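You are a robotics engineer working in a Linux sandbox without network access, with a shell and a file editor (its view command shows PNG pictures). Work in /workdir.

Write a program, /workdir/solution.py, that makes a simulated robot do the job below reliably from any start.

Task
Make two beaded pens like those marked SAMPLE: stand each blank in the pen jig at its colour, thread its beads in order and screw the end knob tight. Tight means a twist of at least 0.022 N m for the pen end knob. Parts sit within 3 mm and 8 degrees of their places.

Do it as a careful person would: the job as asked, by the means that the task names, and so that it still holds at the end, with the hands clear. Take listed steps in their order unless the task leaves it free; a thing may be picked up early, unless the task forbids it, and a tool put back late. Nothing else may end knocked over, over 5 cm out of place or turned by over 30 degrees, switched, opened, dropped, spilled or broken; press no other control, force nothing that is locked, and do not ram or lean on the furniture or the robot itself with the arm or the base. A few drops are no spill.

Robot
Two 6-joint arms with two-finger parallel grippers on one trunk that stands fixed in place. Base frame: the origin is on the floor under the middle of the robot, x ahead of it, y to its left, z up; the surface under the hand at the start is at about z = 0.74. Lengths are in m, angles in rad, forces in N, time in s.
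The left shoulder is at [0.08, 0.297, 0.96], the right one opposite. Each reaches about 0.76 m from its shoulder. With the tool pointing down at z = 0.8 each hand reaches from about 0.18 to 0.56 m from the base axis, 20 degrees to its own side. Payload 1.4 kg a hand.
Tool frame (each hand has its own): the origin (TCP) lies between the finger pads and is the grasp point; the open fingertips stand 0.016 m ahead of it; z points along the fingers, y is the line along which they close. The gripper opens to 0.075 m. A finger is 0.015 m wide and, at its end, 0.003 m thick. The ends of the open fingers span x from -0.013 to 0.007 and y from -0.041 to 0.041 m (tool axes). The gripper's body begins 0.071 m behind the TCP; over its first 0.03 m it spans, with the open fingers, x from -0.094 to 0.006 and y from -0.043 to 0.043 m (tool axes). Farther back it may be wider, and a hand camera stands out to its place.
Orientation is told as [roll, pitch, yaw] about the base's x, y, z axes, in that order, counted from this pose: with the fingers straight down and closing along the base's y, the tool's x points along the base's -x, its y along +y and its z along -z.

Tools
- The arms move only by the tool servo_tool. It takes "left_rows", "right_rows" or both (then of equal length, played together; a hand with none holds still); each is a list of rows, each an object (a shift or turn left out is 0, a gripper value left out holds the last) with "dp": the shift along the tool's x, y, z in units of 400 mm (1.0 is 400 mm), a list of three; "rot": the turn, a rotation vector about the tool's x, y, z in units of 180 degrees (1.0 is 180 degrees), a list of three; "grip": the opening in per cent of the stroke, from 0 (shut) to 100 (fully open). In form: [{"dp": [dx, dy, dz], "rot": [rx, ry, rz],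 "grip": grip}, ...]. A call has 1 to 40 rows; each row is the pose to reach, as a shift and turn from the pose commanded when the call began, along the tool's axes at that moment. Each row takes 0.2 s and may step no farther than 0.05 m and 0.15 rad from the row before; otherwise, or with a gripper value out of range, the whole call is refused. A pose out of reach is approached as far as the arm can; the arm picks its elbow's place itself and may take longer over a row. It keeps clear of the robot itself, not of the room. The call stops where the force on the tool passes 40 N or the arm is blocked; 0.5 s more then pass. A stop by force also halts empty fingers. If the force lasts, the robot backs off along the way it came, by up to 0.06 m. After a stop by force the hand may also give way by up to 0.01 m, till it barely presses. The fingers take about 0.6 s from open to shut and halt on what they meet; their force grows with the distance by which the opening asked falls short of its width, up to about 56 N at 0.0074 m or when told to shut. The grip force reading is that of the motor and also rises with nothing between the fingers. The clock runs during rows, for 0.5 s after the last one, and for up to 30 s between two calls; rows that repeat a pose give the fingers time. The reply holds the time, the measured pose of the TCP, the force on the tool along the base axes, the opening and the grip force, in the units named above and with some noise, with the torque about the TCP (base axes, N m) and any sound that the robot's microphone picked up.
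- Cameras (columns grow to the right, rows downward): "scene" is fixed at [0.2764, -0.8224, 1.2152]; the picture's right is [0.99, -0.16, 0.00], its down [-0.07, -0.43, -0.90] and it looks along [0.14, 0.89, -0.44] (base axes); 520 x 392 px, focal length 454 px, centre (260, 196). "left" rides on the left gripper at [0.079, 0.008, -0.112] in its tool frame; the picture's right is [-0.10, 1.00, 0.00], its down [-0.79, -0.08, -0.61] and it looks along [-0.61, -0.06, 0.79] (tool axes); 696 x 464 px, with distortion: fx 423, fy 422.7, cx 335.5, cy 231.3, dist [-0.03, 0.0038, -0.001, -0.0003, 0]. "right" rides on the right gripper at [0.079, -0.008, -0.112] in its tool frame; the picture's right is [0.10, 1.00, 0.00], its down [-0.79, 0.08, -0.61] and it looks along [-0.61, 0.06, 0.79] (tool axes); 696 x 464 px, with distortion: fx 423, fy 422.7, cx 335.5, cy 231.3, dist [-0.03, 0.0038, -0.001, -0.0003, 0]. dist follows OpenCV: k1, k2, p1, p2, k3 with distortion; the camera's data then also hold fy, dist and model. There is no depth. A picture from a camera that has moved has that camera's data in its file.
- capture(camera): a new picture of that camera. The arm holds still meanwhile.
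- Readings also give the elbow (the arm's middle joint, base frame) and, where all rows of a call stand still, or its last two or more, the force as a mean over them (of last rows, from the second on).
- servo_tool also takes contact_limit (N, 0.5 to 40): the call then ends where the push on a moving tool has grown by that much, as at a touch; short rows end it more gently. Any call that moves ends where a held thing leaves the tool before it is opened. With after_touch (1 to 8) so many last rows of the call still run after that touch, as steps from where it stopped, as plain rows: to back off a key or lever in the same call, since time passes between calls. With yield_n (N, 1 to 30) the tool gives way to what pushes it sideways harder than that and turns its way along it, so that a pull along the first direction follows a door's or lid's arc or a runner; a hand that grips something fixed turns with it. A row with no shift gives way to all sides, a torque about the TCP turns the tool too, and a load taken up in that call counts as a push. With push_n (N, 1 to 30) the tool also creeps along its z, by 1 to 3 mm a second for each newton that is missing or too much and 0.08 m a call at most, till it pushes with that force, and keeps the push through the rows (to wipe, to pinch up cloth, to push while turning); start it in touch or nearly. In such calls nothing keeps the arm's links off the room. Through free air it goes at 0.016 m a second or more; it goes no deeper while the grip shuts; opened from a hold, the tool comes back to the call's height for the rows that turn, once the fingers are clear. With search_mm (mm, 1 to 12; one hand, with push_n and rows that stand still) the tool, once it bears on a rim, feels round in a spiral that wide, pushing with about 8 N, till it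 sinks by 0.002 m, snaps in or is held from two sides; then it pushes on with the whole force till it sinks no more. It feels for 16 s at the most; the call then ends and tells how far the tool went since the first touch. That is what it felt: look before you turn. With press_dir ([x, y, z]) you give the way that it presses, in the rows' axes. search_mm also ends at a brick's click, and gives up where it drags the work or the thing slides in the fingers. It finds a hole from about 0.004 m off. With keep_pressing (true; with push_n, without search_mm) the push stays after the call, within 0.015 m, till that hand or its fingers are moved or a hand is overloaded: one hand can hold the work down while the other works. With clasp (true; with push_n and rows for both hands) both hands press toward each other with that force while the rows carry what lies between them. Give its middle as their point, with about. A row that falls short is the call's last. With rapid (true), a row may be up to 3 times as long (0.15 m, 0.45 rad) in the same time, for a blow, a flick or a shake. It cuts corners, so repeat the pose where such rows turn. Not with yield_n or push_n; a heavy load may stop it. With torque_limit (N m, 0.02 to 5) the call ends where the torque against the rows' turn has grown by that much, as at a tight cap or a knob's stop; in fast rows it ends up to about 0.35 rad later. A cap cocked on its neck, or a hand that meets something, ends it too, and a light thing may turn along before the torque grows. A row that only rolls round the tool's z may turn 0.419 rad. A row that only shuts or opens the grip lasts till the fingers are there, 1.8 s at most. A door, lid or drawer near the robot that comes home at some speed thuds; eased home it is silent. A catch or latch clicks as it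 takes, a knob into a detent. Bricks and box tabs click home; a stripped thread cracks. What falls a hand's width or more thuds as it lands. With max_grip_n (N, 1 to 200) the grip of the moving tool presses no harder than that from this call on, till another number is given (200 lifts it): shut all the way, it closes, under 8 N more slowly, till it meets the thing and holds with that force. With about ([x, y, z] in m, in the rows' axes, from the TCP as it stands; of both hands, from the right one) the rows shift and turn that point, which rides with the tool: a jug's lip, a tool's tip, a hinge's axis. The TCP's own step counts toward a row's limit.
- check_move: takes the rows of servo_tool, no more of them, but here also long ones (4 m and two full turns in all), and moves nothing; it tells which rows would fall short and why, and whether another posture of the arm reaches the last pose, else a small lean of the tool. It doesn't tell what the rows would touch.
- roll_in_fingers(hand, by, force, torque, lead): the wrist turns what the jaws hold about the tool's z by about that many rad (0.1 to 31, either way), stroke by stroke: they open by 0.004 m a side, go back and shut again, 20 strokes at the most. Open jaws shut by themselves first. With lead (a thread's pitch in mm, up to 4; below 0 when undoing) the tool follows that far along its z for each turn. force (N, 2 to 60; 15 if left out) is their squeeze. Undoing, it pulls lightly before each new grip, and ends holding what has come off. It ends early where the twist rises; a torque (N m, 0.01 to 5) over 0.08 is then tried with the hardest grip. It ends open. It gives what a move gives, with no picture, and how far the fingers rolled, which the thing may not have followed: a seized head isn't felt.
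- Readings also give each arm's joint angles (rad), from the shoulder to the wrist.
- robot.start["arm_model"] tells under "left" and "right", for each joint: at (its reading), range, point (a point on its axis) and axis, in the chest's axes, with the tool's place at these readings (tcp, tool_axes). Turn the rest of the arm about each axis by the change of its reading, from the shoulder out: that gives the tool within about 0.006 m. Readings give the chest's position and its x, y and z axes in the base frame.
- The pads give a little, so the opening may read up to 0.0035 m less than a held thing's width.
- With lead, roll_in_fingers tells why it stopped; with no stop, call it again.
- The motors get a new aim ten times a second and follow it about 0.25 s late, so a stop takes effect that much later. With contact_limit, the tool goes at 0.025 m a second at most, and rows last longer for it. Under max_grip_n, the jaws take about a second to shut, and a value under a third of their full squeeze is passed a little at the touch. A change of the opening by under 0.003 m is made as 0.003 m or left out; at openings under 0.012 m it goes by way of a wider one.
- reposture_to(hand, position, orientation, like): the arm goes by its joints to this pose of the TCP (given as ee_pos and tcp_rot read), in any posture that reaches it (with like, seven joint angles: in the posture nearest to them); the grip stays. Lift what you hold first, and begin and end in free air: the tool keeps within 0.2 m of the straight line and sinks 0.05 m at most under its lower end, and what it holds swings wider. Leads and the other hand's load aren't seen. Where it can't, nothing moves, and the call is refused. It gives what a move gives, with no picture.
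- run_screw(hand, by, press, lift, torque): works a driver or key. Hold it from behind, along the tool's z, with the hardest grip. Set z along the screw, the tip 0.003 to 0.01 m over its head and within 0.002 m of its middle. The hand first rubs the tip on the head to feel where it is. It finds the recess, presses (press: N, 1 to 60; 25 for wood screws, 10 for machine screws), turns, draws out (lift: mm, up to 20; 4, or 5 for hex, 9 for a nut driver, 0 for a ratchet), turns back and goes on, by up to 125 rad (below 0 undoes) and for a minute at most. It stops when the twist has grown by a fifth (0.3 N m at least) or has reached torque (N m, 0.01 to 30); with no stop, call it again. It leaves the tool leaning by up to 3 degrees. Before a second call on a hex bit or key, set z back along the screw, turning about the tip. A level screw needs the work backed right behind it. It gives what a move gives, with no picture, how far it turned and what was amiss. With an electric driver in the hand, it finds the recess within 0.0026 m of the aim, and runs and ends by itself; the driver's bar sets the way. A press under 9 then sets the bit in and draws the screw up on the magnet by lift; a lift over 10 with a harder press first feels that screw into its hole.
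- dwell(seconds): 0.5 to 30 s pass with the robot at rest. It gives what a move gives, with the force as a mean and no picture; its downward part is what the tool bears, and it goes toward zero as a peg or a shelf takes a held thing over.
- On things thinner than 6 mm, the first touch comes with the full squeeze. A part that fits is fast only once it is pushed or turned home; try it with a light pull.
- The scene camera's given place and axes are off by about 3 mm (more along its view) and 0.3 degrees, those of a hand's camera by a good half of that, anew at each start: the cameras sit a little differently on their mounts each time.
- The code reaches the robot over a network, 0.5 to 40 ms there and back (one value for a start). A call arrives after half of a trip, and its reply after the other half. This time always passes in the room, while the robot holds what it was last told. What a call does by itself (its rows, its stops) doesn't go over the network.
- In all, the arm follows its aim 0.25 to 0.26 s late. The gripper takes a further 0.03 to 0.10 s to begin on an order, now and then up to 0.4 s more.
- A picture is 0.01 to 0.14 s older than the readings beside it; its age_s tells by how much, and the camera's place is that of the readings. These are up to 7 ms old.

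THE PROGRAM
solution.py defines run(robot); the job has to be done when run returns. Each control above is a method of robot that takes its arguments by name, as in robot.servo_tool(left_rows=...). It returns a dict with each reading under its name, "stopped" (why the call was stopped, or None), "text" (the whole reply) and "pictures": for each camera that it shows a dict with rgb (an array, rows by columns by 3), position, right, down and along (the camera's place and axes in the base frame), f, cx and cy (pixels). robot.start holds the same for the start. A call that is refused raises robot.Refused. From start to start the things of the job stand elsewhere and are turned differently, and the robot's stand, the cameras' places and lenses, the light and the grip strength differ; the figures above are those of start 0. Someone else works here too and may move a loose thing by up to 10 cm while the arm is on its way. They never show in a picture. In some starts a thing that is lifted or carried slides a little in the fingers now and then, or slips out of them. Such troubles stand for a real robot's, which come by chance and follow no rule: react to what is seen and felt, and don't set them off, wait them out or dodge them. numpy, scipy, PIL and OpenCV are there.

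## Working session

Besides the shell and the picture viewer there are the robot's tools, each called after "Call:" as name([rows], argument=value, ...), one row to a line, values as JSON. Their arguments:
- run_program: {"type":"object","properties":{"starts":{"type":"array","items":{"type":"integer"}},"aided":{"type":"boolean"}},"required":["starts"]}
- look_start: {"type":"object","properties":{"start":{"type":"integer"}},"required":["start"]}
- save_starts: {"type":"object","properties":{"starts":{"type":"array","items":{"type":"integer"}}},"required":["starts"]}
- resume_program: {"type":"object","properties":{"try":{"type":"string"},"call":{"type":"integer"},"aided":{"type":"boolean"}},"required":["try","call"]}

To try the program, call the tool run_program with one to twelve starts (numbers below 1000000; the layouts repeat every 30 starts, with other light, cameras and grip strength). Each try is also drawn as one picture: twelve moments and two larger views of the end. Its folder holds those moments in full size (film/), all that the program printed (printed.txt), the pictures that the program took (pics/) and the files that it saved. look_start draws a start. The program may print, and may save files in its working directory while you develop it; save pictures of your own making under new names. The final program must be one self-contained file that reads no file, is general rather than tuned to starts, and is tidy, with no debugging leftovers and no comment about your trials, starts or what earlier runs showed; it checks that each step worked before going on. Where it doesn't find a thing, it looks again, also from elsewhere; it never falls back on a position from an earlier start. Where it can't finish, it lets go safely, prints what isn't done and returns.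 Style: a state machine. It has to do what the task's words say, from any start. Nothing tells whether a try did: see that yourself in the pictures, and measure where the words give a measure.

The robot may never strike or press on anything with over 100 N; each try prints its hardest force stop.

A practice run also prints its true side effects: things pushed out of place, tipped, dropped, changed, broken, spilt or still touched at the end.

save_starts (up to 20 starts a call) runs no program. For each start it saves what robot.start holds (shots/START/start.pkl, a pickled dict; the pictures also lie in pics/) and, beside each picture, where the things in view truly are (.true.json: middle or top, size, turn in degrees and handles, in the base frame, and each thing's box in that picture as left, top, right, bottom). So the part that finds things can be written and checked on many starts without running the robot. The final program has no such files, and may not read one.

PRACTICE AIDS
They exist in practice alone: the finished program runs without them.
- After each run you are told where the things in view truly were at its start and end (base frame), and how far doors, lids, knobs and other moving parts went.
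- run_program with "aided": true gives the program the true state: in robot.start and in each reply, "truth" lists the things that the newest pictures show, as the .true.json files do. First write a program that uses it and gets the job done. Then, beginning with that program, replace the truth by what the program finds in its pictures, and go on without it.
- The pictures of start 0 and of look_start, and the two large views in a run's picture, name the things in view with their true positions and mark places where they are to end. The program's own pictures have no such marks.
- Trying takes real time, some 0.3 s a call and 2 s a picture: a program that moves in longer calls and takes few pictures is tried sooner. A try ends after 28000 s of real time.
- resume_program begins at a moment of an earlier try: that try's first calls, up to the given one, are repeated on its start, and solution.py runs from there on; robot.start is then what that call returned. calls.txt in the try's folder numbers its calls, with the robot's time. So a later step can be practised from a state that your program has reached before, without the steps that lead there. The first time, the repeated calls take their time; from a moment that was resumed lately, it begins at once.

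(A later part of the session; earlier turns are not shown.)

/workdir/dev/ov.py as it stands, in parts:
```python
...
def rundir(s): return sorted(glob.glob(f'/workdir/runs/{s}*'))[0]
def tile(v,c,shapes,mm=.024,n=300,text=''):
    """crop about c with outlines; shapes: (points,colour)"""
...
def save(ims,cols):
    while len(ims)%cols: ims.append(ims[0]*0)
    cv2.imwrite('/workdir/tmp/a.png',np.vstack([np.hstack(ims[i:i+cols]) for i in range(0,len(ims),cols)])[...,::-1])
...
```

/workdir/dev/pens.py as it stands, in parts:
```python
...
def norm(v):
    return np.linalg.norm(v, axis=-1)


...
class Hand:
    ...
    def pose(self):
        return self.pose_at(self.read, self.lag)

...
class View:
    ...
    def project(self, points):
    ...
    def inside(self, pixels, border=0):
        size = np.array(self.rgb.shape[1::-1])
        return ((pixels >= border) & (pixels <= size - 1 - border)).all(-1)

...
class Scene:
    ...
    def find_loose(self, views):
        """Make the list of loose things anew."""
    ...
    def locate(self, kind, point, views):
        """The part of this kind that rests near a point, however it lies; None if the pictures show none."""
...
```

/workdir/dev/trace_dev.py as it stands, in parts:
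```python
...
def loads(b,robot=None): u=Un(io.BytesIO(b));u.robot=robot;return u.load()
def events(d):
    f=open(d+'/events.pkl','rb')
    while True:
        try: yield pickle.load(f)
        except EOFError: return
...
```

```bash
cd /workdir; cat src/60_scene.py
```

```text
# ---------------------------------------------------------------- what stands on the table

JIG_TOP, SAMPLE_TOP, HOLDER_TOP = TABLE + 0.05, TABLE + 0.045, TABLE + 0.04
FELT, RIM = TABLE + 0.008, TABLE + 0.012
STANDING = TABLE + 0.055        # the height of a standing blank's origin
TIP = STANDING + BLANK_TIP      # the height of the rod's tip
STACK = 0.07                    # the beads of one pen
TRUNK = Solid(0, 0, 0, 0.858, 0, 0.336, 0.74)       # the robot's own base, with the margin that its guard keeps
CELL = 2 * MM
GRID = np.moveaxis(np.mgrid[0.17:0.8:CELL, -0.62:0.5:CELL], 0, -1)
ANY_WAY = Rotation.random(700, random_state=0).as_matrix()


@dataclass(eq=False)
class Part:
    kind: Kind
    pose: Pose
    quality: float = 0.0
    checked: bool = False       # a hand has had a close look at it

    @property
    def axis(self):
        return self.pose.R[:, 2]

    @property
    def claim(self):
        """Which of two fits at one place to believe; a knob is so plain that a bead would fit as one too."""
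        return self.quality - 0.25 * (self.kind is KNOB)

    @property
    def upright(self):
        return abs(self.axis[2]) > math.cos(12 * DEG)

    @property
    def solids(self):
        body = Solid.around(self.pose.apply(self.kind.points))
        if self.kind.blank:
            return [body, Solid.around(self.pose.apply(lathe((1.5, BLANK_FOOT / MM), (1.5, BLANK_TIP / MM))))]
        if not self.kind.square and abs(self.axis[2]) > 0.99:
            return [Solid(body.x, body.y, body.low, body.high, self.kind.radius)]
        return [body]


def distinct(parts):
    """Of several fits at one place only the likeliest."""
    kept = []
    for part in sorted(filter(None, parts), key=lambda part: -part.claim):
        if all(norm(part.pose.p - other.pose.p) > 0.012 for other in kept):
            kept.append(part)
    return kept


def mosaic(views, z, solids=()):
    """The median of what the pictures show at one height, as hue, saturation and brightness on the grid."""
    points = np.dstack([GRID, np.full(GRID.shape[:2], z)])
    layers = []
    for view in views:
        colour = view.table_colour()
        exposure = 1 if colour is None else 100 / np.mean(colour * view.gain)
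        image = view.balanced() * np.float32(exposure)
        image[view.cover(5) | view.mask([solid.corners for solid in solids], 2)] = np.nan
        pixels, sight = view.project(points), points - view.camera.p
        layers.append(sample(image, pixels))
        layers[-1][~view.inside(pixels) | (norm(sight) > 0.52) | (unit(sight)[..., 2] > -0.45)
                   | (sight @ view.camera.R[:, 2] < 0.05)] = np.nan
    layers = np.sort(layers, 0)
    count = np.isfinite(layers).sum(0, keepdims=True)
    return to_hsv(np.nan_to_num(np.take_along_axis(layers, count // 2, 0)[0]))


def peaks(response, count, least):
    """The grid places of the highest local maxima."""
    tops = np.argwhere((response == cv2.dilate(response, np.ones((7, 7)))) & (response > least))
    return [GRID[tuple(top)] for top in sorted(tops, key=lambda top: -response[tuple(top)])[:count]]


def blobs(image, sigma=2.6):
    """High at bright spots, but not along bright lines."""
    across, down = slopes(blur(image, sigma))
    (xx, xy), (_, yy) = slopes(across), slopes(down)
    return -4 * sigma ** 2 * ((xx + yy) / 2 + np.hypot((xx - yy) / 2, xy))


def evened(hsv):
    """A mosaic with the shading of the table taken out."""
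    usual = cv2.medianBlur(np.uint8(np.where(hsv[..., 2] > 0, hsv[..., 2], 100).clip(0, 255)), 21)
    return hsv * np.dstack([np.ones(usual.shape + (2,)), 100 / np.clip(usual, 50, 125)])


def cell_at(place):
    return tuple(np.clip(np.round((place[:2] - GRID[0, 0]) / CELL).astype(int), 0, np.array(GRID.shape[:2]) - 1))


def footprint(solids, grow):
    mask = np.zeros(GRID.shape[:2], np.uint8)
    for solid in solids:
        corners = (dataclasses.replace(solid, radius=solid.radius + grow).corners[:, :2] - GRID[0, 0]) / CELL
        cv2.fillConvexPoly(mask, cv2.convexHull(np.int32(np.round(corners[:, ::-1]))), 1)
    return mask > 0


def patches_of(kind, point, views, solids=(), most=5, margin=0.012):
    """Evidence from the nearest pictures in which the point is in plain view."""
    patches = []
    for view in sorted(views, key=lambda view: norm(view.camera.p - point)):
        pixel = view.project(point)
        if view.camera.local(point)[2] > 0.05 and view.inside(pixel, 8) and len(patches) < most:
            hidden = view.cover(2) | view.mask([s.corners for s in solids if s.may_hide(point, view.camera.p)], 2)
            if not hidden[int(pixel[1]), int(pixel[0])]:
                patches.append(Patch(view, Pose(point, np.eye(3)), kind, hidden, margin))
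    return patches


def stub(blank):
    """What shows of a standing blank's barrel, about the blank's own origin."""
    return Kind(blank.name, blank.colour, lathe((6, 0), (6, 35)), bores=(), cut=(-1,))


def scatter(point, reach, step, turns=(0,)):
    offsets = np.arange(-reach, reach + step / 2, step)
    return [Pose(point + [dx, dy, 0], rot_z(turn)) for dx in offsets for dy in offsets for turn in turns]


def fit_upright(kind, point, views, solids=(), reach=0.006, turns=(0,)):
    """Fit an upright thing whose height is known."""
    patches = patches_of(kind, point, views, solids, margin=reach + 0.008)
    if not patches:
        return Fit(Pose(point, np.eye(3)), 0.0, 0.0, 0.0)
    return fit_pose(patches, scatter(point, reach, reach / 3, turns), np.diag([reach / 3, reach / 3, MM]),
                    (0, 0, 0.06 * (len(turns) > 1)), lambda p, R: 0.02 * ((p[:, 2] - point[2]) / MM) ** 2)


class Scene:
    """The jig, the samples, the loose things and how far each pen has got."""

    def __init__(self):
        self.holes = {}         # the mouth of each colour's hole in the jig
        self.samples = {}       # the origin of each colour's sample pen
        self.fixtures = []
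        self.holder = []
        self.boards = []
        self.clutter = []
        self.parts = []
        self.pens = {}          # what is threaded on each blank that stands in the jig

    def on_axis(self, name, z):
        return np.r_[self.holes[name][:2], z]

    def progress(self, name):
        """How many parts a pen bears; -1 before its blank stands."""
        return len(self.pens[name]) if name in self.pens else -1

    def stack_top(self, name, count=None):
        """The height up to which a pen is filled by its first so many parts."""
        return STANDING + BLANK_COLLAR + sum(kind.height for kind in self.pens[name][:count])

    def pen_solids(self, name):
        x, y, _ = self.holes[name]
        collar, top = self.stack_top(name, 0), self.stack_top(name) + 0.004 * (KNOB in self.pens[name])
        solids = [Solid(x, y, TABLE, collar, 0.008), Solid(x, y, TABLE, TIP, 0.004)]
        return solids + [Solid(x, y, collar, top, 0.013)] * bool(self.pens[name])

    def tall_solids(self, without=None):
        return (self.fixtures + self.holder + [s for name in self.pens if name != without for s in self.pen_solids(name)]
                + [s for part in self.parts if part.kind.blank and part is not without for s in part.solids])

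    def space(self, without=None):
        """Everything that the arms have to keep clear of, but for one part or the pen of one colour."""
        solids = self.tall_solids(without) + self.clutter + [TRUNK]
        solids += [s for part in self.parts if not part.kind.blank and part is not without for s in part.solids]
        for board in self.boards:
            solids.append(dataclasses.replace(board, high=FELT))
            for sign in (-1, 1):
                end, side = board.frame.apply(sign * (board.halves - 2 * MM) * np.eye(3)[:2])
                solids += [Solid(*end[:2], TABLE, RIM, 0, 4 * MM, board.width, board.yaw),
                           Solid(*side[:2], TABLE, RIM, 0, board.length, 4 * MM, board.yaw)]
        return Space(solids)

    def supports(self, point):
        """The heights on which a thing at this place may rest."""
        for board in self.boards:
            inside = (board.halves - abs(board.frame.local(point)))[:2].min()
            if inside > -0.008:
                return np.array([FELT] if inside > 0.014 else [TABLE, FELT, RIM])
        return np.array([TABLE])

    def seat(self, part):
        """Where a loose part's origin is if it rests squarely on what is under it."""
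        gaps = self.supports(part.pose.p) - part.pose.apply(part.kind.points)[:, 2].min()
        return part.pose.p + UP * (0 if part.kind.blank else min(gaps, key=abs))

    def find_fixtures(self, views):
        """The jig and the block of samples each bear a pink and a teal ring, the one on wood, the other on white."""
        top = mosaic(views, (JIG_TOP + SAMPLE_TOP) / 2)
        distance = norm(np.moveaxis(np.mgrid[-10:11, -10:11], 0, -1)) * CELL
        ring, land = abs(distance - 0.0105) < 0.003, distance > 0.016
        template = np.float32(ring / ring.sum() - 0.5 * land / land.sum())
        pinks, teals = (peaks(cv2.filter2D(kind.colour.likeness(top), -1, template), 8, 0.12) for kind in RINGS.values())
        pairs = [(a, b) for a in pinks for b in teals if abs(norm(a - b) - 0.07) < 0.012]
        saturation = blur(top[..., 1], 3)
        jigs, samples = [], []
        for pair in pairs:
            if saturation[cell_at(np.mean(pair, 0))] > 0.17:
                jigs.append([fit_upright(kind, np.r_[place, JIG_TOP], views) for kind, place in zip(RINGS.values(), pair)])
            else:
                samples.append([fit_upright(stub(kind), np.r_[place, STANDING - JIG_TOP + SAMPLE_TOP], views, reach=0.012)
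                                for kind, place in zip(BLANKS.values(), pair)])
        if not jigs or not samples:
            raise Setback('the jig or the samples are not in view')
        rings, pens = (max(options, key=lambda fits: min(fit.quality for fit in fits)) for options in (jigs, samples))
        if min(fit.quality for fit in rings + pens) < 0.5:
            raise Setback('the jig or the samples are not seen clearly')
        self.holes = {name: np.r_[fit.pose.p[:2], JIG_TOP] for name, fit in zip(BLANKS, rings)}
        self.samples = {name: fit.pose.p for name, fit in zip(BLANKS, pens)}
        self.fixtures = [Solid(x, y, TABLE, TABLE + 0.185, 0.012) for x, y, _ in self.samples.values()]
        for (a, b), high in ((self.holes.values(), JIG_TOP), (self.samples.values(), SAMPLE_TOP)):
            x, y, _ = (a + b) / 2
            self.fixtures += [Solid(x, y, TABLE, high, 0, 0.13, 0.06, heading(a - b)),
                              Solid(x, y, TABLE, TABLE + 0.003, 0, 0.17, 0.02, heading(a - b))]

    def read_sample(self, name, views):
        """The row of beads, from the collar up, that best explains a sample pen; each picture may be a little off in height."""
        collar = self.samples[name] + BLANK_COLLAR * UP
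        full, slack = round(STACK / MM), 6
        worth = {}
        for kind in BEADS:
            centres = collar + (np.arange(-slack, full + slack) * MM + kind.height / 2)[:, None] * UP
            patches = patches_of(kind, collar + STACK / 2 * UP, views, most=6, margin=0.042)
            worth[kind] = round(kind.height / MM), np.array([patch.colouring(centres) for patch in patches])
        if len(patches) < 2:
            raise Setback(f'the {name} sample is not in view')

        def rows(beads, height, total):
            if height == full:
                yield total.max(1).mean() / full - 0.02 * len(beads), beads
            for kind, (step, table) in worth.items():
                if height + step <= full:
                    yield from rows(beads + [kind], height + step, total + step * table[:, height:height + 2 * slack + 1])

        merit, beads = max(rows([], 0, 0), key=lambda row: row[0])
        if merit < 0.25:
            raise Setback(f'the {name} sample is not seen clearly')
        return beads

    def find_loose(self, views):
        """Make the list of loose things anew."""
        self.holder, self.boards, self.clutter, self.parts = [], [], [], []
        self.find_holder(views)
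        self.find_lying_blanks(views)
        low = mosaic(views, RIM, self.tall_solids())
        self.find_boards(BOARD.colour.likeness(low), views)
        layers = [evened(layer) for layer in (low, mosaic(views, TABLE + 0.006, self.tall_solids()))]
        found = []
        for kind in BEADS + [KNOB]:
            response = np.max([blobs(kind.colour.likeness(layer)) for layer in layers], 0)
            for place in peaks(response, 18 if kind in (GOLD, KNOB) else 10, 0.18):
                found.append(self.locate(kind, np.r_[place, self.supports(np.r_[place, 0])[0] + kind.height / 2], views))
        found = distinct(found)
        glaring = [part for part in found if part.kind in PALE and part.quality < 1.3]
        self.parts += distinct(found + [self.locate(GOLD, part.pose.p, views) for part in glaring])       # it may mirror a lamp
        known = footprint(self.tall_solids() + self.boards + [s for part in self.parts for s in part.solids], 0.008)
        odd = (low[..., 2] > 0) & ~known & ((low[..., 1] > 0.25) | (abs(low[..., 2] - 105) > 60))
        odd = cv2.morphologyEx(cv2.morphologyEx(np.uint8(odd), cv2.MORPH_CLOSE, np.ones((3, 3))), cv2.MORPH_OPEN, np.ones((4, 4)))
        labels, count = ndimage.label(odd)
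        for label in range(1, count + 1):
            solid = Solid.around(np.c_[GRID[labels == label], np.full((labels == label).sum(), TABLE)])
            solid.high += 0.026 if min(solid.length, solid.width) < 0.045 else 0.15
            self.clutter.append(solid)

    def find_holder(self, views):
        wood = WOOD.likeness(mosaic(views, HOLDER_TOP)) * ~footprint(self.fixtures, 0.008)
        for place in peaks(blur(wood, 10), 1, 0.45):
            holder = fit_upright(HOLDER, np.r_[place, HOLDER_TOP - HOLDER.height / 2], views, self.tall_solids(),
                                 0.021, np.arange(0, 180, 9) * DEG).pose
            self.holder = [Solid(*holder.p[:2], TABLE, HOLDER_TOP, 0, *HOLDER.size[:2], heading(holder.R[:, 0]))]
            for kind in (kind for name, kind in BLANKS.items() if name not in self.pens):
                fits = [fit_upright(stub(kind), np.r_[holder.apply([x, 0, 0])[:2], STANDING - MM], views, reach=0.009)
                        for x in (-0.03, 0.03)]
                best = max(fits, key=lambda fit: fit.quality)
                if best.quality > 0.7:
                    self.parts.append(Part(kind, best.pose, best.quality))

    def find_lying_blanks(self, views):
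        for name, kind in BLANKS.items():
            if name not in self.pens and all(part.kind is not kind for part in self.parts):
                places = peaks(blur(kind.colour.likeness(mosaic(views, FELT, self.tall_solids())), 7), 4, 0.1)
                found = [self.locate_blank(Part(kind, Pose(np.r_[place, FELT], rot_y(90 * DEG))), views) for place in places]
                self.parts += sorted(filter(None, found), key=lambda part: part.quality)[-1:]

    def find_boards(self, wood, views):
        offsets = np.moveaxis(np.mgrid[-56:57, -56:57], 0, -1) * CELL
        turns = np.arange(0, 180, 2) * DEG
        responses = []
        for turn in turns:
            inside = (BOARD.size[:2] / 2 - abs(offsets @ rot_z(turn)[:2, :2])).min(-1)
            rim, felt = abs(inside - 2 * MM) < 3 * MM, inside > 8 * MM
            responses.append(cv2.filter2D(wood, -1, np.float32(rim / rim.sum() - felt / felt.sum()), borderType=cv2.BORDER_CONSTANT))
        for place in peaks(np.max(responses, 0), 6, 0.41):
            if all(norm(place - [board.x, board.y]) > 0.09 for board in self.boards):
                turn = turns[np.argmax([response[cell_at(place)] for response in responses])]
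                fit = fit_upright(BOARD, np.r_[place, RIM - BOARD.height / 2], views, self.tall_solids(), 0.003,
                                  (turn - DEG, turn + DEG))
                self.boards.append(Solid(*fit.pose.p[:2], TABLE, RIM, 0, *BOARD.size[:2], heading(fit.pose.R[:, 0])))

    def locate(self, kind, point, views):
        """The part of this kind that rests near a point, however it lies; None if the pictures show none."""
        patches = patches_of(kind, point, views, self.tall_solids())
        if not patches:
            return None
        supports = self.supports(point)

        def doubt(positions, rotations):
            lowest = positions[:, 2] + (rotations[:, 2] @ kind.points.T).min(1)
            return (0.012 * (abs(lowest[:, None] - supports).min(1) / MM) ** 2
                    + (0.2 if len(supports) == 1 else 0.08) * kind.unsteadiness(rotations))

        def resting(place, R):
            return [Pose(np.r_[place[:2], support - (kind.points @ R[2]).min()], R) for support in supports]

        turns = np.arange(0, 180, 15) * DEG if kind.square else (0,)
        guesses = [pose for guess in scatter(point, 0.005, 0.0025, turns) for pose in resting(guess.p, guess.R)]
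        best = forgiving(patches, fit_pose(patches, guesses, 1.5 * MM * np.eye(3), (0, 0, 0.12 * kind.square), doubt))
        close = np.mean([patch.close for patch in patches])
        if best.quality < (0.1 if close >= 0.5 else 0.4):
            return None
        guesses = [pose for R in ANY_WAY[::len(supports)] for pose in resting(best.pose.p, R)]
        if kind.ribbed and close >= 0.5:
            lying = scatter((point + best.pose.p) / 2, 0.005, 0.0025, np.arange(0, 360, 20) * DEG)
            guesses += [pose for guess in lying for pose in resting(guess.p, guess.R @ rot_y(90 * DEG))]
        turn = (0.15, 0.15, 0.15 * kind.square)
        tilted = forgiving(patches, fit_pose(patches, guesses, 1.5 * MM * np.eye(3), turn, doubt, 12, 8))
        if tilted.score > best.score + 0.09 and not Part(kind, tilted.pose).upright:
            best = tilted
        quality = best.quality * min(1.0, 0.55 + 0.25 * best.seen * len(patches))
        return Part(kind, best.pose, quality) if quality > (0.45 + 0.4 * close if kind is KNOB else 0.7 + 0.22 * close) else None

    def locate_blank(self, guess, views):
        """The blank that stands or lies near a guess; the rod tells which way a lying one points."""
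        kind, point = guess.kind, guess.pose.p
        if guess.upright:
            fit = fit_upright(stub(kind), point, views, reach=0.009)
            return Part(kind, fit.pose, fit.quality) if fit.quality > 0.7 else None
        solids = self.tall_solids(guess)
        patches = patches_of(kind, point, views, solids, margin=0.024)
        if not patches:
            return None
        guesses = [Pose(pose.p, pose.R @ rot_y(90 * DEG)) for pose in scatter(point, 0.016, 0.004, np.arange(0, 180, 10) * DEG)]
        fit = forgiving(patches, fit_pose(patches, guesses, 2 * MM * np.eye(3), (0.08, 0.08, 0), rounds=12,
                                          doubt=lambda p, R: 0.003 * ((p[:, 2] - FELT) / MM) ** 2 + R[:, 2, 2] ** 2))

        def rod_shows(pose):
            patches = patches_of(ROD, pose.apply(ROD_MIDDLE), views, solids)
            pose = Pose(pose.apply(ROD_MIDDLE), pose.R)
            return track(patches, pose, 0.003, (0.03, 0.03, 0)).score if patches else 0.0

        pose = max(fit.pose, Pose(fit.pose.p, fit.pose.R @ rot_x(math.pi)), key=rod_shows)
        return Part(kind, pose, fit.quality) if fit.quality > 0.8 else None

    def shows_part(self, name, index, views):
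        """Whether the pictures show a pen's part, or at -1 its barrel, where it belongs; None if they cannot tell.

        A bead counts as missing only where the bare rod shows in its place."""
        if index < 0:
            kind, point = stub(BLANKS[name]), self.on_axis(name, STANDING)
        else:
            kind = self.pens[name][index]
            point = self.on_axis(name, self.stack_top(name, index) + kind.height / 2)
        patches = patches_of(kind, point, views, self.tall_solids(name))
        if not patches:
            return None
        pose = Pose(point, NO_TURN)
        shown = bool(forgiving(patches, track(patches, pose, 0.006, (0, 0, 1.0 * kind.square), 0.1)).quality > kind.least)
        if shown or index < 0:
            return shown
        half = kind.height / 2 / MM - 1
        patches = patches_of(Kind('rod', BRASS, lathe((1.5, -half), (1.5, half)), bores=(), cut=(-1, 1)), point, views, self.tall_solids(name))
        return False if patches and forgiving(patches, track(patches, pose, 0.006, trust=0.1, free=SIDEWAYS)).quality > 0.7 else None
```

```bash
cd /workdir; grep -n "knob\|find_loose\|^[a-z_]*: " runs/043_start36/log.txt | head -40 | cut -c1-200; cat dev/trace_dev.py
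```

```text
2:   43 find_loose None
58:   151 locate end knob None
191:   395 locate end knob None
401:   761 locate end knob q1.53 at[491.6 133.  755.1] tilt0 e[-0.4 -2.  -0.9] T0
411:== 776 start_knob ('pink', 5) t902 real746
434:   846 locate end knob q0.66 at[723.4 419.2 747.5] tilt90 e[251.4 406.2  -8.5] T0
437:   851 locate end knob q0.60 at[722.7 420.7 748.5] tilt90 e[250.7 407.7  -7.5] T0
439:pick: the fingers cannot get at the end knob
443:   905 find_loose None
447:   913 locate end knob q0.67 at[721.  441.9 748.6] tilt90 e[249.  428.9  -7.4] T0
450:   915 locate end knob q0.67 at[721.  441.9 748.6] tilt90 e[249.  428.9  -7.4] T0
452:pick: the fingers cannot get at the end knob
456:   969 find_loose None
460:   977 locate end knob None
463:   983 locate end knob None
467:   989 locate end knob None
470:   995 locate end knob q0.66 at[720.9 373.4 748. ] tilt90 e[248.9 360.4  -8. ] T0
472:pick: the fingers cannot get at the end knob
476:   1051 find_loose None
480:   1059 locate end knob q0.70 at[722.9 429.4 747.5] tilt90 e[250.9 416.4  -8.5] T0
483:   1064 locate end knob q0.65 at[722.2 425.5 748. ] tilt90 e[250.2 412.5  -8. ] T0
485:pick: the fingers cannot get at the end knob
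489:   1118 find_loose None
493:   1126 locate end knob None
496:   1132 locate end knob None
500:   1138 locate end knob None
503:   1144 locate end knob None
507:   1150 locate end knob None
510:   1156 locate end knob None
512:inspect: no end knob is in view
516:   1212 find_loose None
519:Not done: the teal pen lacks end knob.
"""dev only: logging, recording and checkpoints around pens.py"""
import weakref,sys,pickle,io,os,time,traceback,functools,importlib.util,shutil
sys.path.insert(0,'/workdir/dev')
import pens as P
from pens import *
np.set_printoptions(precision=1,suppress=True,linewidth=220)
SING={'k:'+k.name:k for k in BEADS+[KNOB,HOLDER,BOARD]+list(BLANKS.values())+list(RINGS.values())};SING['ball']=BALL
BYID={id(v):k for k,v in SING.items()}
RGB={}
class Pk(pickle.Pickler):
    def persistent_id(s,o):
        if id(o) in BYID: return BYID[id(o)]
        if id(o) in RGB: return ('rgb',RGB[id(o)][0])
        if isinstance(o,Proxy): return 'robot'
@functools.lru_cache(400)
def rgb_of(path): return np.ascontiguousarray(cv2.imread(path)[...,::-1])
class Un(pickle.Unpickler):
    robot=None
    def persistent_load(s,k):
        if k=='robot': return s.robot
        if isinstance(k,tuple):
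            a=rgb_of(k[1]);RGB[id(a)]=(k[1],a);return a
        return SING[k]
def dumps(o): b=io.BytesIO();Pk(b).dump(o);return b.getvalue()
def loads(b,robot=None): u=Un(io.BytesIO(b));u.robot=robot;return u.load()
def events(d):
    f=open(d+'/events.pkl','rb')
    while True:
        try: yield pickle.load(f)
        except EOFError: return
class Proxy:
    def __init__(s,r): s.r=r;s.calls=0;s.start=r.start;s.Refused=r.Refused;s.truth=[];s.time=0
    def __getattr__(s,n):
        def f(**k):
            s.calls+=1;r=getattr(s.r,n)(**k);s.time=r.get('time',s.time)
            if n=='capture': s.truth=r.get('truth') or []
            if r.get('stopped'): print('   STOP',s.calls,r['stopped'][:110])
            for l in r.get('text','').split('\n'):
                if 'sound' in l or 'heard' in l: print('   SOUND',s.calls,l)
                elif l.strip() and not l.startswith(('left_','right_','time','chest')) and n!='capture' and 'allow a turn' not in l and 'every row' not in l and 'stops so far' not in l and 'commanded pose is now' not in l: print('   TEXT',s.calls,l[:400])
            s.keys=list(r)
            return r
        return f
def near(views,kind,p):
    key='knob' if kind is KNOB else kind.name.split()[0]+' pen' if 'blank' in kind.name else kind.name
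    c=[t for v in views for t in getattr(v,'truth',[]) if key in t['name']]
    if not c: return '-'
    t=min(c[::-1],key=lambda t:norm(np.array(t['centre'])-p));c=np.array(t['centre'])-.033*UP*('blank' in kind.name)
    return f"e{(p-c)*1e3} T{t['tilt']}"
def tilt(R): return angle_between(R[:,2],UP)/DEG
def main(robot,resume=None,until=None,start=None,quick=False):
    rb=Proxy(robot);os.makedirs('v',exist_ok=True);os.makedirs('ck',exist_ok=True);ev=open('events.pkl','wb');shutil.copy('/workdir/dev/pens.py','pens_used.py')
    out=sys.stdout;sys.stdout=open('log.txt','w',buffering=1)
    look=Rig.look
    def mylook(self,name):
        v=look(self,name);v.truth=rb.truth;v.call=rb.calls;p=os.path.abspath(f'v/{rb.calls}.jpg')
        cv2.imwrite(p,v.rgb[...,::-1],[cv2.IMWRITE_JPEG_QUALITY,97,cv2.IMWRITE_JPEG_SAMPLING_FACTOR,cv2.IMWRITE_JPEG_SAMPLING_FACTOR_444]);RGB[id(v.rgb)]=(p,None);weakref.finalize(v.rgb,RGB.pop,id(v.rgb),None);return v
    Rig.look=mylook
    mv=open('moves.txt','w');send=Rig.send
    def mysend(s,paths,gaps=None,**o):
        cut=quick and 'torque_limit' in o
        if cut: paths={h:p[:max(1,int(len(p)*.6))] for h,p in paths.items()}
        r=send(s,paths,gaps,**o) or cut and 'torque' or None
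        for h in paths: print(rb.calls,h.name[0],len(paths[h]),'t%.1f'%rb.time,'grip',h.pose.apply(GRIP)*1e3,'lag',(h.pose.apply(GRIP)-h.aim.apply(GRIP))*1e3,'dq',np.round((h.read-h.told)/DEG,2).tolist(),'gap%.1f'%(h.gap*1e3),'F',s.reply[h.name+'_contact_force'],o or '',file=mv,flush=True)
        return r
    Rig.send=mysend
    def rec(owner,name,show):
        f=getattr(owner,name)
        def g(*a,**k):
            b=dumps((a,k));r=None
            try: r=f(*a,**k);return r
            finally:
                pickle.dump((rb.calls,job.state.value,name,b,dumps(r)),ev);ev.flush()
                try: t=show(r,*a,**k) if r is not None else 'None'
                except Exception as e: t=repr(e)
                if t: print(f'   {rb.calls} {name}',t)
        setattr(owner,name,g)
    rec(P,'register',lambda r,v,h,o:f'{r}')
    rec(P,'follow_held',lambda r,p,h,vs,*a:f'n{len(vs)} q{r.quality:.2f} seen{r.seen:.2f} loc{p.pose.p*1e3} tilt{tilt(r.pose.R):.1f} {near(vs,p.kind,r.pose.p)}')
    rec(P,'follow_loose',lambda r,p,vs,*a:f'd{(r.p-p.pose.p)*1e3} {near(vs,p.kind,r.p)}')
    rec(P,'find_marks',lambda r,m,p,vs,*a,**k:f'{m[0].name} q{r.quality:.2f} seen{r.seen:.2f} d{(r.pose.p-p)*1e3} at{r.pose.p*1e3}'+(f' foot{(job.foot-r.pose.p)*1e3}' if job.held else ''))
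    rec(P,'find_tip',lambda r,m,p,vs,*a:f'q{r[1]:.2f} d{(r[0]-p)*1e3} at{r[0]*1e3} foot{(job.foot-r[0])*1e3}')
    rec(Scene,'shows_part',lambda r,s,n,i,vs:f'{n} {i} {r}')
    rec(Scene,'read_sample',lambda r,s,n,vs:' '.join(k.name for k in r))
    rec(Scene,'find_loose',None)
    loc=Scene.locate
    rec(Scene,'locate_blank',lambda r,s,g,vs:f'q{r.quality:.2f} {near(vs,r.kind,r.pose.p)}')
    def myloc(s,k,p,vs):
        if len(vs)>5: return loc(s,k,p,vs)
        b=dumps(((s,k,p,vs),{}));r=loc(s,k,p,vs);pickle.dump((rb.calls,job.state.value,'locate',b,dumps(r)),ev)
        print(f'   {rb.calls} locate',k.name,r and f'q{r.quality:.2f} at{r.pose.p*1e3} tilt{tilt(r.pose.R):.0f} {near(vs,k,r.pose.p)}');return r
    Scene.locate=myloc
    gr=Planner.grasps
    def mygr(s,p,n,direct_only=False):
      for g in gr(s,p,n,direct_only):
        if not direct_only:
            def yp(R): return f'{heading(ahead(R))/DEG:.0f}/{math.atan2(R[:,2]@ahead(R),-R[2,2])/DEG:.0f}'
            print('   grasp',g and f'{g.hand.name} {yp(g.pose.R)} g{(g.gap-g.width)*1e3:.0f} z{g.pose.apply(GRIP)[2]*1e3:.0f}>'+('RELAY' if g.delivery is None else yp(g.delivery)))
        yield g
    Planner.grasps=mygr
    st=Rig.settle
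    def myst(s,h,g,*a,**k):
        c=rb.calls;r=st(s,h,g,*a,**k);print(f'   {rb.calls} settle n{rb.calls-c} miss{(h.pose.p-g.p)*1e3}'+' RAISED'*(r is not g));return r
    Rig.settle=myst
    gp=Rig.grip
    def mygp(s,h,gap,**k):
        gp(s,h,gap,**k)
        if gap==0 and (job.state.value!='tighten' or k.get('max_grip_n')==22): print(f'   {rb.calls} grip {h.gap*1e3:.1f} F{s.reply[h.name+"_grip_force"]} z{h.pose.apply(GRIP)[2]*1e3:.1f}')
    Rig.grip=mygp
    if resume:
        job,rb.calls=loads(open(resume,'rb').read(),rb);job.rig.note(robot.start)
    if resume:
        for k,v in dict(errands=[],retried=False).items(): job.__dict__.setdefault(k,v)
        for h in job.rig.hands: h.__dict__.setdefault('adrift',False)
    else: job=Job(rb)
    if start: start(job)
    t0=time.time();log=[]
    while job.state is not State.DONE:
        open(f'ck/{rb.calls}_{job.state.value}.pkl','wb').write(dumps((job,rb.calls)))
        if until and until(job): break
        if job.state is not State.CHOOSE: print(f'== {rb.calls} {job.state.value} {job.step} t{rb.time:.0f} real{time.time()-t0:.0f}',flush=True)
        s=job.state;n=sum(job.setbacks.values());c=rb.calls
        try: job.advance()
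        except Exception: traceback.print_exc(file=sys.stdout);break
        if sum(job.setbacks.values())>n: log.append(f'{c}:{s.value}{job.step}')
    job.report()
    sys.stdout=out
    print(*[l[:150] for l in open('log.txt').read().split('\n') if l and l[0] not in ' =' and not l.startswith(('The ','Not done'))][:8],sep='\n')
    print('SUM calls',rb.calls,'t',int(rb.time),'real',int(time.time()-t0),'pens',{k:len(v) for k,v in job.scene.pens.items()},'tight',job.tight,'setbacks',log)
```

```bash
cd /workdir; cat dev/why.py; cat > tmp/t20.py <<'EOF'
import sys;sys.path.insert(0,'/workdir/dev')
from ov import *
run=rundir('043_start36');ims=[]
for c,st,name,b,r in events(run):
    if name=='find_loose':
        (s,views),k=loads(b)
        s.find_loose(views)
        print(c,[(p.kind.name,np.round(p.pose.p*1e3).tolist(),round(p.quality,2)) for p in s.parts if p.kind is KNOB], s.holes)
        tr={tuple(t['centre']) for v in views for t in v.truth if 'knob' in t['name']}
        print(tr)
        p=np.array([.472,.013,.756])
        print('locate',s.locate(KNOB,p,views))
        if c<100 or c==905:
            vs=sorted(views,key=lambda v:norm(v.camera.p-p))
            ims+=[tile(v,p,[(KNOB.points+p,(0,255,0))],.04,200) for v in vs if v.inside(v.project(p))][:10]
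        if c>=905: break
save(ims,5)
EOF
rm -f tmp/a.png; python tmp/t20.py
```

```text
import sys;sys.path.insert(0,'/workdir/dev')
from ov import *
def job_at(run,ck):
    class R: Refused=KeyError
    return loads(open(glob.glob(rundir(run)+'/ck/'+ck+'*')[0],'rb').read(),R())[0]
def report(rig,scene,hand,q,gap,tag):
    other=rig.other(hand);theirs=other.spheres(other.told,other.gap,True);sp=hand.spheres(q,gap,True);space=scene.space()
    d=space.distances(sp);i,j=np.unravel_index(d.argmin(),d.shape);p=hand.pose_at(q)
    print(tag,hand.name,'tcp',p.p*1e3,'yaw%.0f pitch%.0f'%(heading(ahead(p.R))/DEG,math.atan2(p.R[:,2]@ahead(p.R),-p.R[2,2])/DEG),'q',q/DEG,'clear%.1f'%(space.clearance(sp)*1e3),'sphere',i-len(sp),sp[i]*1e3,'solid',space.solids[j]*1e3,'sep%.1f'%(separation(sp,theirs)*1e3))
def dry():
    def send(s,paths,gaps=None,**o):
        for h,p in paths.items():
            h.told=p[-1].copy();h.read=h.told.copy()
            if gaps and gaps.get(h): h.gap=gaps[h]
    Rig.send=send;Rig.playable=lambda s,h,p:len(p)
43 [('end knob', [491.0, 134.0, 756.0], np.float64(1.06)), ('end knob', [721.0, 420.0, 747.0], np.float64(0.68)), ('end knob', [514.0, 413.0, 747.0], np.float64(0.54))] {'pink': array([ 0.5, -0.1,  0.8]), 'teal': array([ 0.5, -0.2,  0.8])}
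{(0.472, 0.015, 0.756), (0.492, 0.135, 0.756)}
locate Part(kind=Kind(name='end knob', colour=Colour(hue=0, spread=999, pale=-1, vivid=0.18, dark=106, bright=999.0, bleaches=False), points=array([[ 0.,  0., -0.],
       [ 0.,  0., -0.],
       [ 0.,  0., -0.],
       [ 0.,  0., -0.],
       [ 0.,  0., -0.],
       [-0.,  0., -0.],
       [-0.,  0., -0.],
       [-0.,  0., -0.],
       [-0.,  0., -0.],
       [-0.,  0., -0.],
       [-0., -0., -0.],
       [-0., -0., -0.],
       [-0., -0., -0.],
       [-0., -0., -0.],
       [ 0., -0., -0.],
       [ 0., -0., -0.],
       [ 0., -0., -0.],
       [ 0., -0., -0.],
       [ 0.,  0., -0.],
       [ 0.,  0., -0.],
       [ 0.,  0., -0.],
       [ 0.,  0., -0.],
       [ 0.,  0., -0.],
       [-0.,  0., -0.],
       [-0.,  0., -0.],
       [-0.,  0., -0.],
       [-0.,  0., -0.],
       [-0.,  0., -0.],
       [-0., -0., -0.],
       [-0., -0., -0.],
       [-0., -0., -0.],
       [-0., -0., -0.],
       [ 0., -0., -0.],
       [ 0., -0., -0.],
       [ 0., -0., -0.],
       [ 0., -0., -0.],
       [ 0.,  0.,  0.],
       [ 0.,  0.,  0.],
       [ 0.,  0.,  0.],
       [ 0.,  0.,  0.],
       [ 0.,  0.,  0.],
       [-0.,  0.,  0.],
       [-0.,  0.,  0.],
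       [-0.,  0.,  0.],
       [-0.,  0.,  0.],
       [-0.,  0.,  0.],
       [-0., -0.,  0.],
       [-0., -0.,  0.],
       [-0., -0.,  0.],
       [-0., -0.,  0.],
       [ 0., -0.,  0.],
       [ 0., -0.,  0.],
       [ 0., -0.,  0.],
       [ 0., -0.,  0.],
       [ 0.,  0.,  0.],
       [ 0.,  0.,  0.],
       [ 0.,  0.,  0.],
       [ 0.,  0.,  0.],
       [ 0.,  0.,  0.],
       [-0.,  0.,  0.],
       [-0.,  0.,  0.],
       [-0.,  0.,  0.],
       [-0.,  0.,  0.],
       [-0.,  0.,  0.],
       [-0., -0.,  0.],
       [-0., -0.,  0.],
       [-0., -0.,  0.],
       [-0., -0.,  0.],
       [ 0., -0.,  0.],
       [ 0., -0.,  0.],
       [ 0., -0.,  0.],
       [ 0., -0.,  0.],
       [ 0.,  0.,  0.],
       [ 0.,  0.,  0.],
       [ 0.,  0.,  0.],
       [ 0.,  0.,  0.],
       [ 0.,  0.,  0.],
       [-0.,  0.,  0.],
       [-0.,  0.,  0.],
       [-0.,  0.,  0.],
       [-0.,  0.,  0.],
       [-0.,  0.,  0.],
       [-0., -0.,  0.],
       [-0., -0.,  0.],
       [-0., -0.,  0.],
       [-0., -0.,  0.],
       [ 0., -0.,  0.],
       [ 0., -0.,  0.],
       [ 0., -0.,  0.],
       [ 0., -0.,  0.],
       [ 0.,  0.,  0.],
       [ 0.,  0.,  0.],
       [ 0.,  0.,  0.],
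       [ 0.,  0.,  0.],
       [ 0.,  0.,  0.],
       [-0.,  0.,  0.],
       [-0.,  0.,  0.],
       [-0.,  0.,  0.],
       [-0.,  0.,  0.],
       [-0.,  0.,  0.],
       [-0., -0.,  0.],
       [-0., -0.,  0.],
       [-0., -0.,  0.],
       [-0., -0.,  0.],
       [ 0., -0.,  0.],
       [ 0., -0.,  0.],
       [ 0., -0.,  0.],
       [ 0., -0.,  0.],
       [ 0.,  0.,  0.],
       [ 0.,  0.,  0.],
       [ 0.,  0.,  0.],
       [ 0.,  0.,  0.],
       [ 0.,  0.,  0.],
       [-0.,  0.,  0.],
       [-0.,  0.,  0.],
       [-0.,  0.,  0.],
       [-0.,  0.,  0.],
       [-0.,  0.,  0.],
       [-0., -0.,  0.],
       [-0., -0.,  0.],
       [-0., -0.,  0.],
       [-0., -0.,  0.],
       [ 0., -0.,  0.],
       [ 0., -0.,  0.],
       [ 0., -0.,  0.],
       [ 0., -0.,  0.]]), bores=(-1,), square=False, cut=(), ribbed=True, blank=False, least=0.45), pose=Pose(p=array([0.5, 0. , 0.8]), R=array([[1., 0., 0.],
       [0., 1., 0.],
       [0., 0., 1.]])), quality=np.float64(1.1581005639537094), checked=False)
905 [('end knob', [722.0, 448.0, 747.0], np.float64(0.75)), ('end knob', [469.0, 497.0, 748.0], np.float64(0.68)), ('end knob', [514.0, 413.0, 747.0], np.float64(0.63)), ('end knob', [470.0, 480.0, 748.0], np.float64(0.55))] {'pink': array([ 0.5, -0.1,  0.8]), 'teal': array([ 0.5, -0.2,  0.8])}
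{(0.495, -0.107, 0.915), (0.472, 0.013, 0.756)}
locate Part(kind=Kind(name='end knob', colour=Colour(hue=0, spread=999, pale=-1, vivid=0.18, dark=106, bright=999.0, bleaches=False), points=array([[ 0.,  0., -0.],
       [ 0.,  0., -0.],
       [ 0.,  0., -0.],
       [ 0.,  0., -0.],
       [ 0.,  0., -0.],
       [-0.,  0., -0.],
       [-0.,  0., -0.],
       [-0.,  0., -0.],
       [-0.,  0., -0.],
       [-0.,  0., -0.],
       [-0., -0., -0.],
       [-0., -0., -0.],
       [-0., -0., -0.],
       [-0., -0., -0.],
       [ 0., -0., -0.],
       [ 0., -0., -0.],
       [ 0., -0., -0.],
       [ 0., -0., -0.],
       [ 0.,  0., -0.],
       [ 0.,  0., -0.],
       [ 0.,  0., -0.],
       [ 0.,  0., -0.],
       [ 0.,  0., -0.],
       [-0.,  0., -0.],
       [-0.,  0., -0.],
       [-0.,  0., -0.],
       [-0.,  0., -0.],
       [-0.,  0., -0.],
       [-0., -0., -0.],
       [-0., -0., -0.],
       [-0., -0., -0.],
       [-0., -0., -0.],
       [ 0., -0., -0.],
       [ 0., -0., -0.],
       [ 0., -0., -0.],
       [ 0., -0., -0.],
       [ 0.,  0.,  0.],
       [ 0.,  0.,  0.],
       [ 0.,  0.,  0.],
       [ 0.,  0.,  0.],
       [ 0.,  0.,  0.],
       [-0.,  0.,  0.],
       [-0.,  0.,  0.],
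       [-0.,  0.,  0.],
       [-0.,  0.,  0.],
       [-0.,  0.,  0.],
       [-0., -0.,  0.],
       [-0., -0.,  0.],
       [-0., -0.,  0.],
       [-0., -0.,  0.],
       [ 0., -0.,  0.],
       [ 0., -0.,  0.],
       [ 0., -0.,  0.],
       [ 0., -0.,  0.],
       [ 0.,  0.,  0.],
       [ 0.,  0.,  0.],
       [ 0.,  0.,  0.],
       [ 0.,  0.,  0.],
       [ 0.,  0.,  0.],
       [-0.,  0.,  0.],
       [-0.,  0.,  0.],
       [-0.,  0.,  0.],
       [-0.,  0.,  0.],
       [-0.,  0.,  0.],
       [-0., -0.,  0.],
       [-0., -0.,  0.],
       [-0., -0.,  0.],
       [-0., -0.,  0.],
       [ 0., -0.,  0.],
       [ 0., -0.,  0.],
       [ 0., -0.,  0.],
       [ 0., -0.,  0.],
       [ 0.,  0.,  0.],
       [ 0.,  0.,  0.],
       [ 0.,  0.,  0.],
       [ 0.,  0.,  0.],
       [ 0.,  0.,  0.],
       [-0.,  0.,  0.],
       [-0.,  0.,  0.],
       [-0.,  0.,  0.],
       [-0.,  0.,  0.],
       [-0.,  0.,  0.],
       [-0., -0.,  0.],
       [-0., -0.,  0.],
       [-0., -0.,  0.],
       [-0., -0.,  0.],
       [ 0., -0.,  0.],
       [ 0., -0.,  0.],
       [ 0., -0.,  0.],
       [ 0., -0.,  0.],
       [ 0.,  0.,  0.],
       [ 0.,  0.,  0.],
       [ 0.,  0.,  0.],
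       [ 0.,  0.,  0.],
       [ 0.,  0.,  0.],
       [-0.,  0.,  0.],
       [-0.,  0.,  0.],
       [-0.,  0.,  0.],
       [-0.,  0.,  0.],
       [-0.,  0.,  0.],
       [-0., -0.,  0.],
       [-0., -0.,  0.],
       [-0., -0.,  0.],
       [-0., -0.,  0.],
       [ 0., -0.,  0.],
       [ 0., -0.,  0.],
       [ 0., -0.,  0.],
       [ 0., -0.,  0.],
       [ 0.,  0.,  0.],
       [ 0.,  0.,  0.],
       [ 0.,  0.,  0.],
       [ 0.,  0.,  0.],
       [ 0.,  0.,  0.],
       [-0.,  0.,  0.],
       [-0.,  0.,  0.],
       [-0.,  0.,  0.],
       [-0.,  0.,  0.],
       [-0.,  0.,  0.],
       [-0., -0.,  0.],
       [-0., -0.,  0.],
       [-0., -0.,  0.],
       [-0., -0.,  0.],
       [ 0., -0.,  0.],
       [ 0., -0.,  0.],
       [ 0., -0.,  0.],
       [ 0., -0.,  0.]]), bores=(-1,), square=False, cut=(), ribbed=True, blank=False, least=0.45), pose=Pose(p=array([0.5, 0. , 0.8]), R=array([[1., 0., 0.],
       [0., 1., 0.],
       [0., 0., 1.]])), quality=np.float64(1.1998874806418525), checked=False)
```

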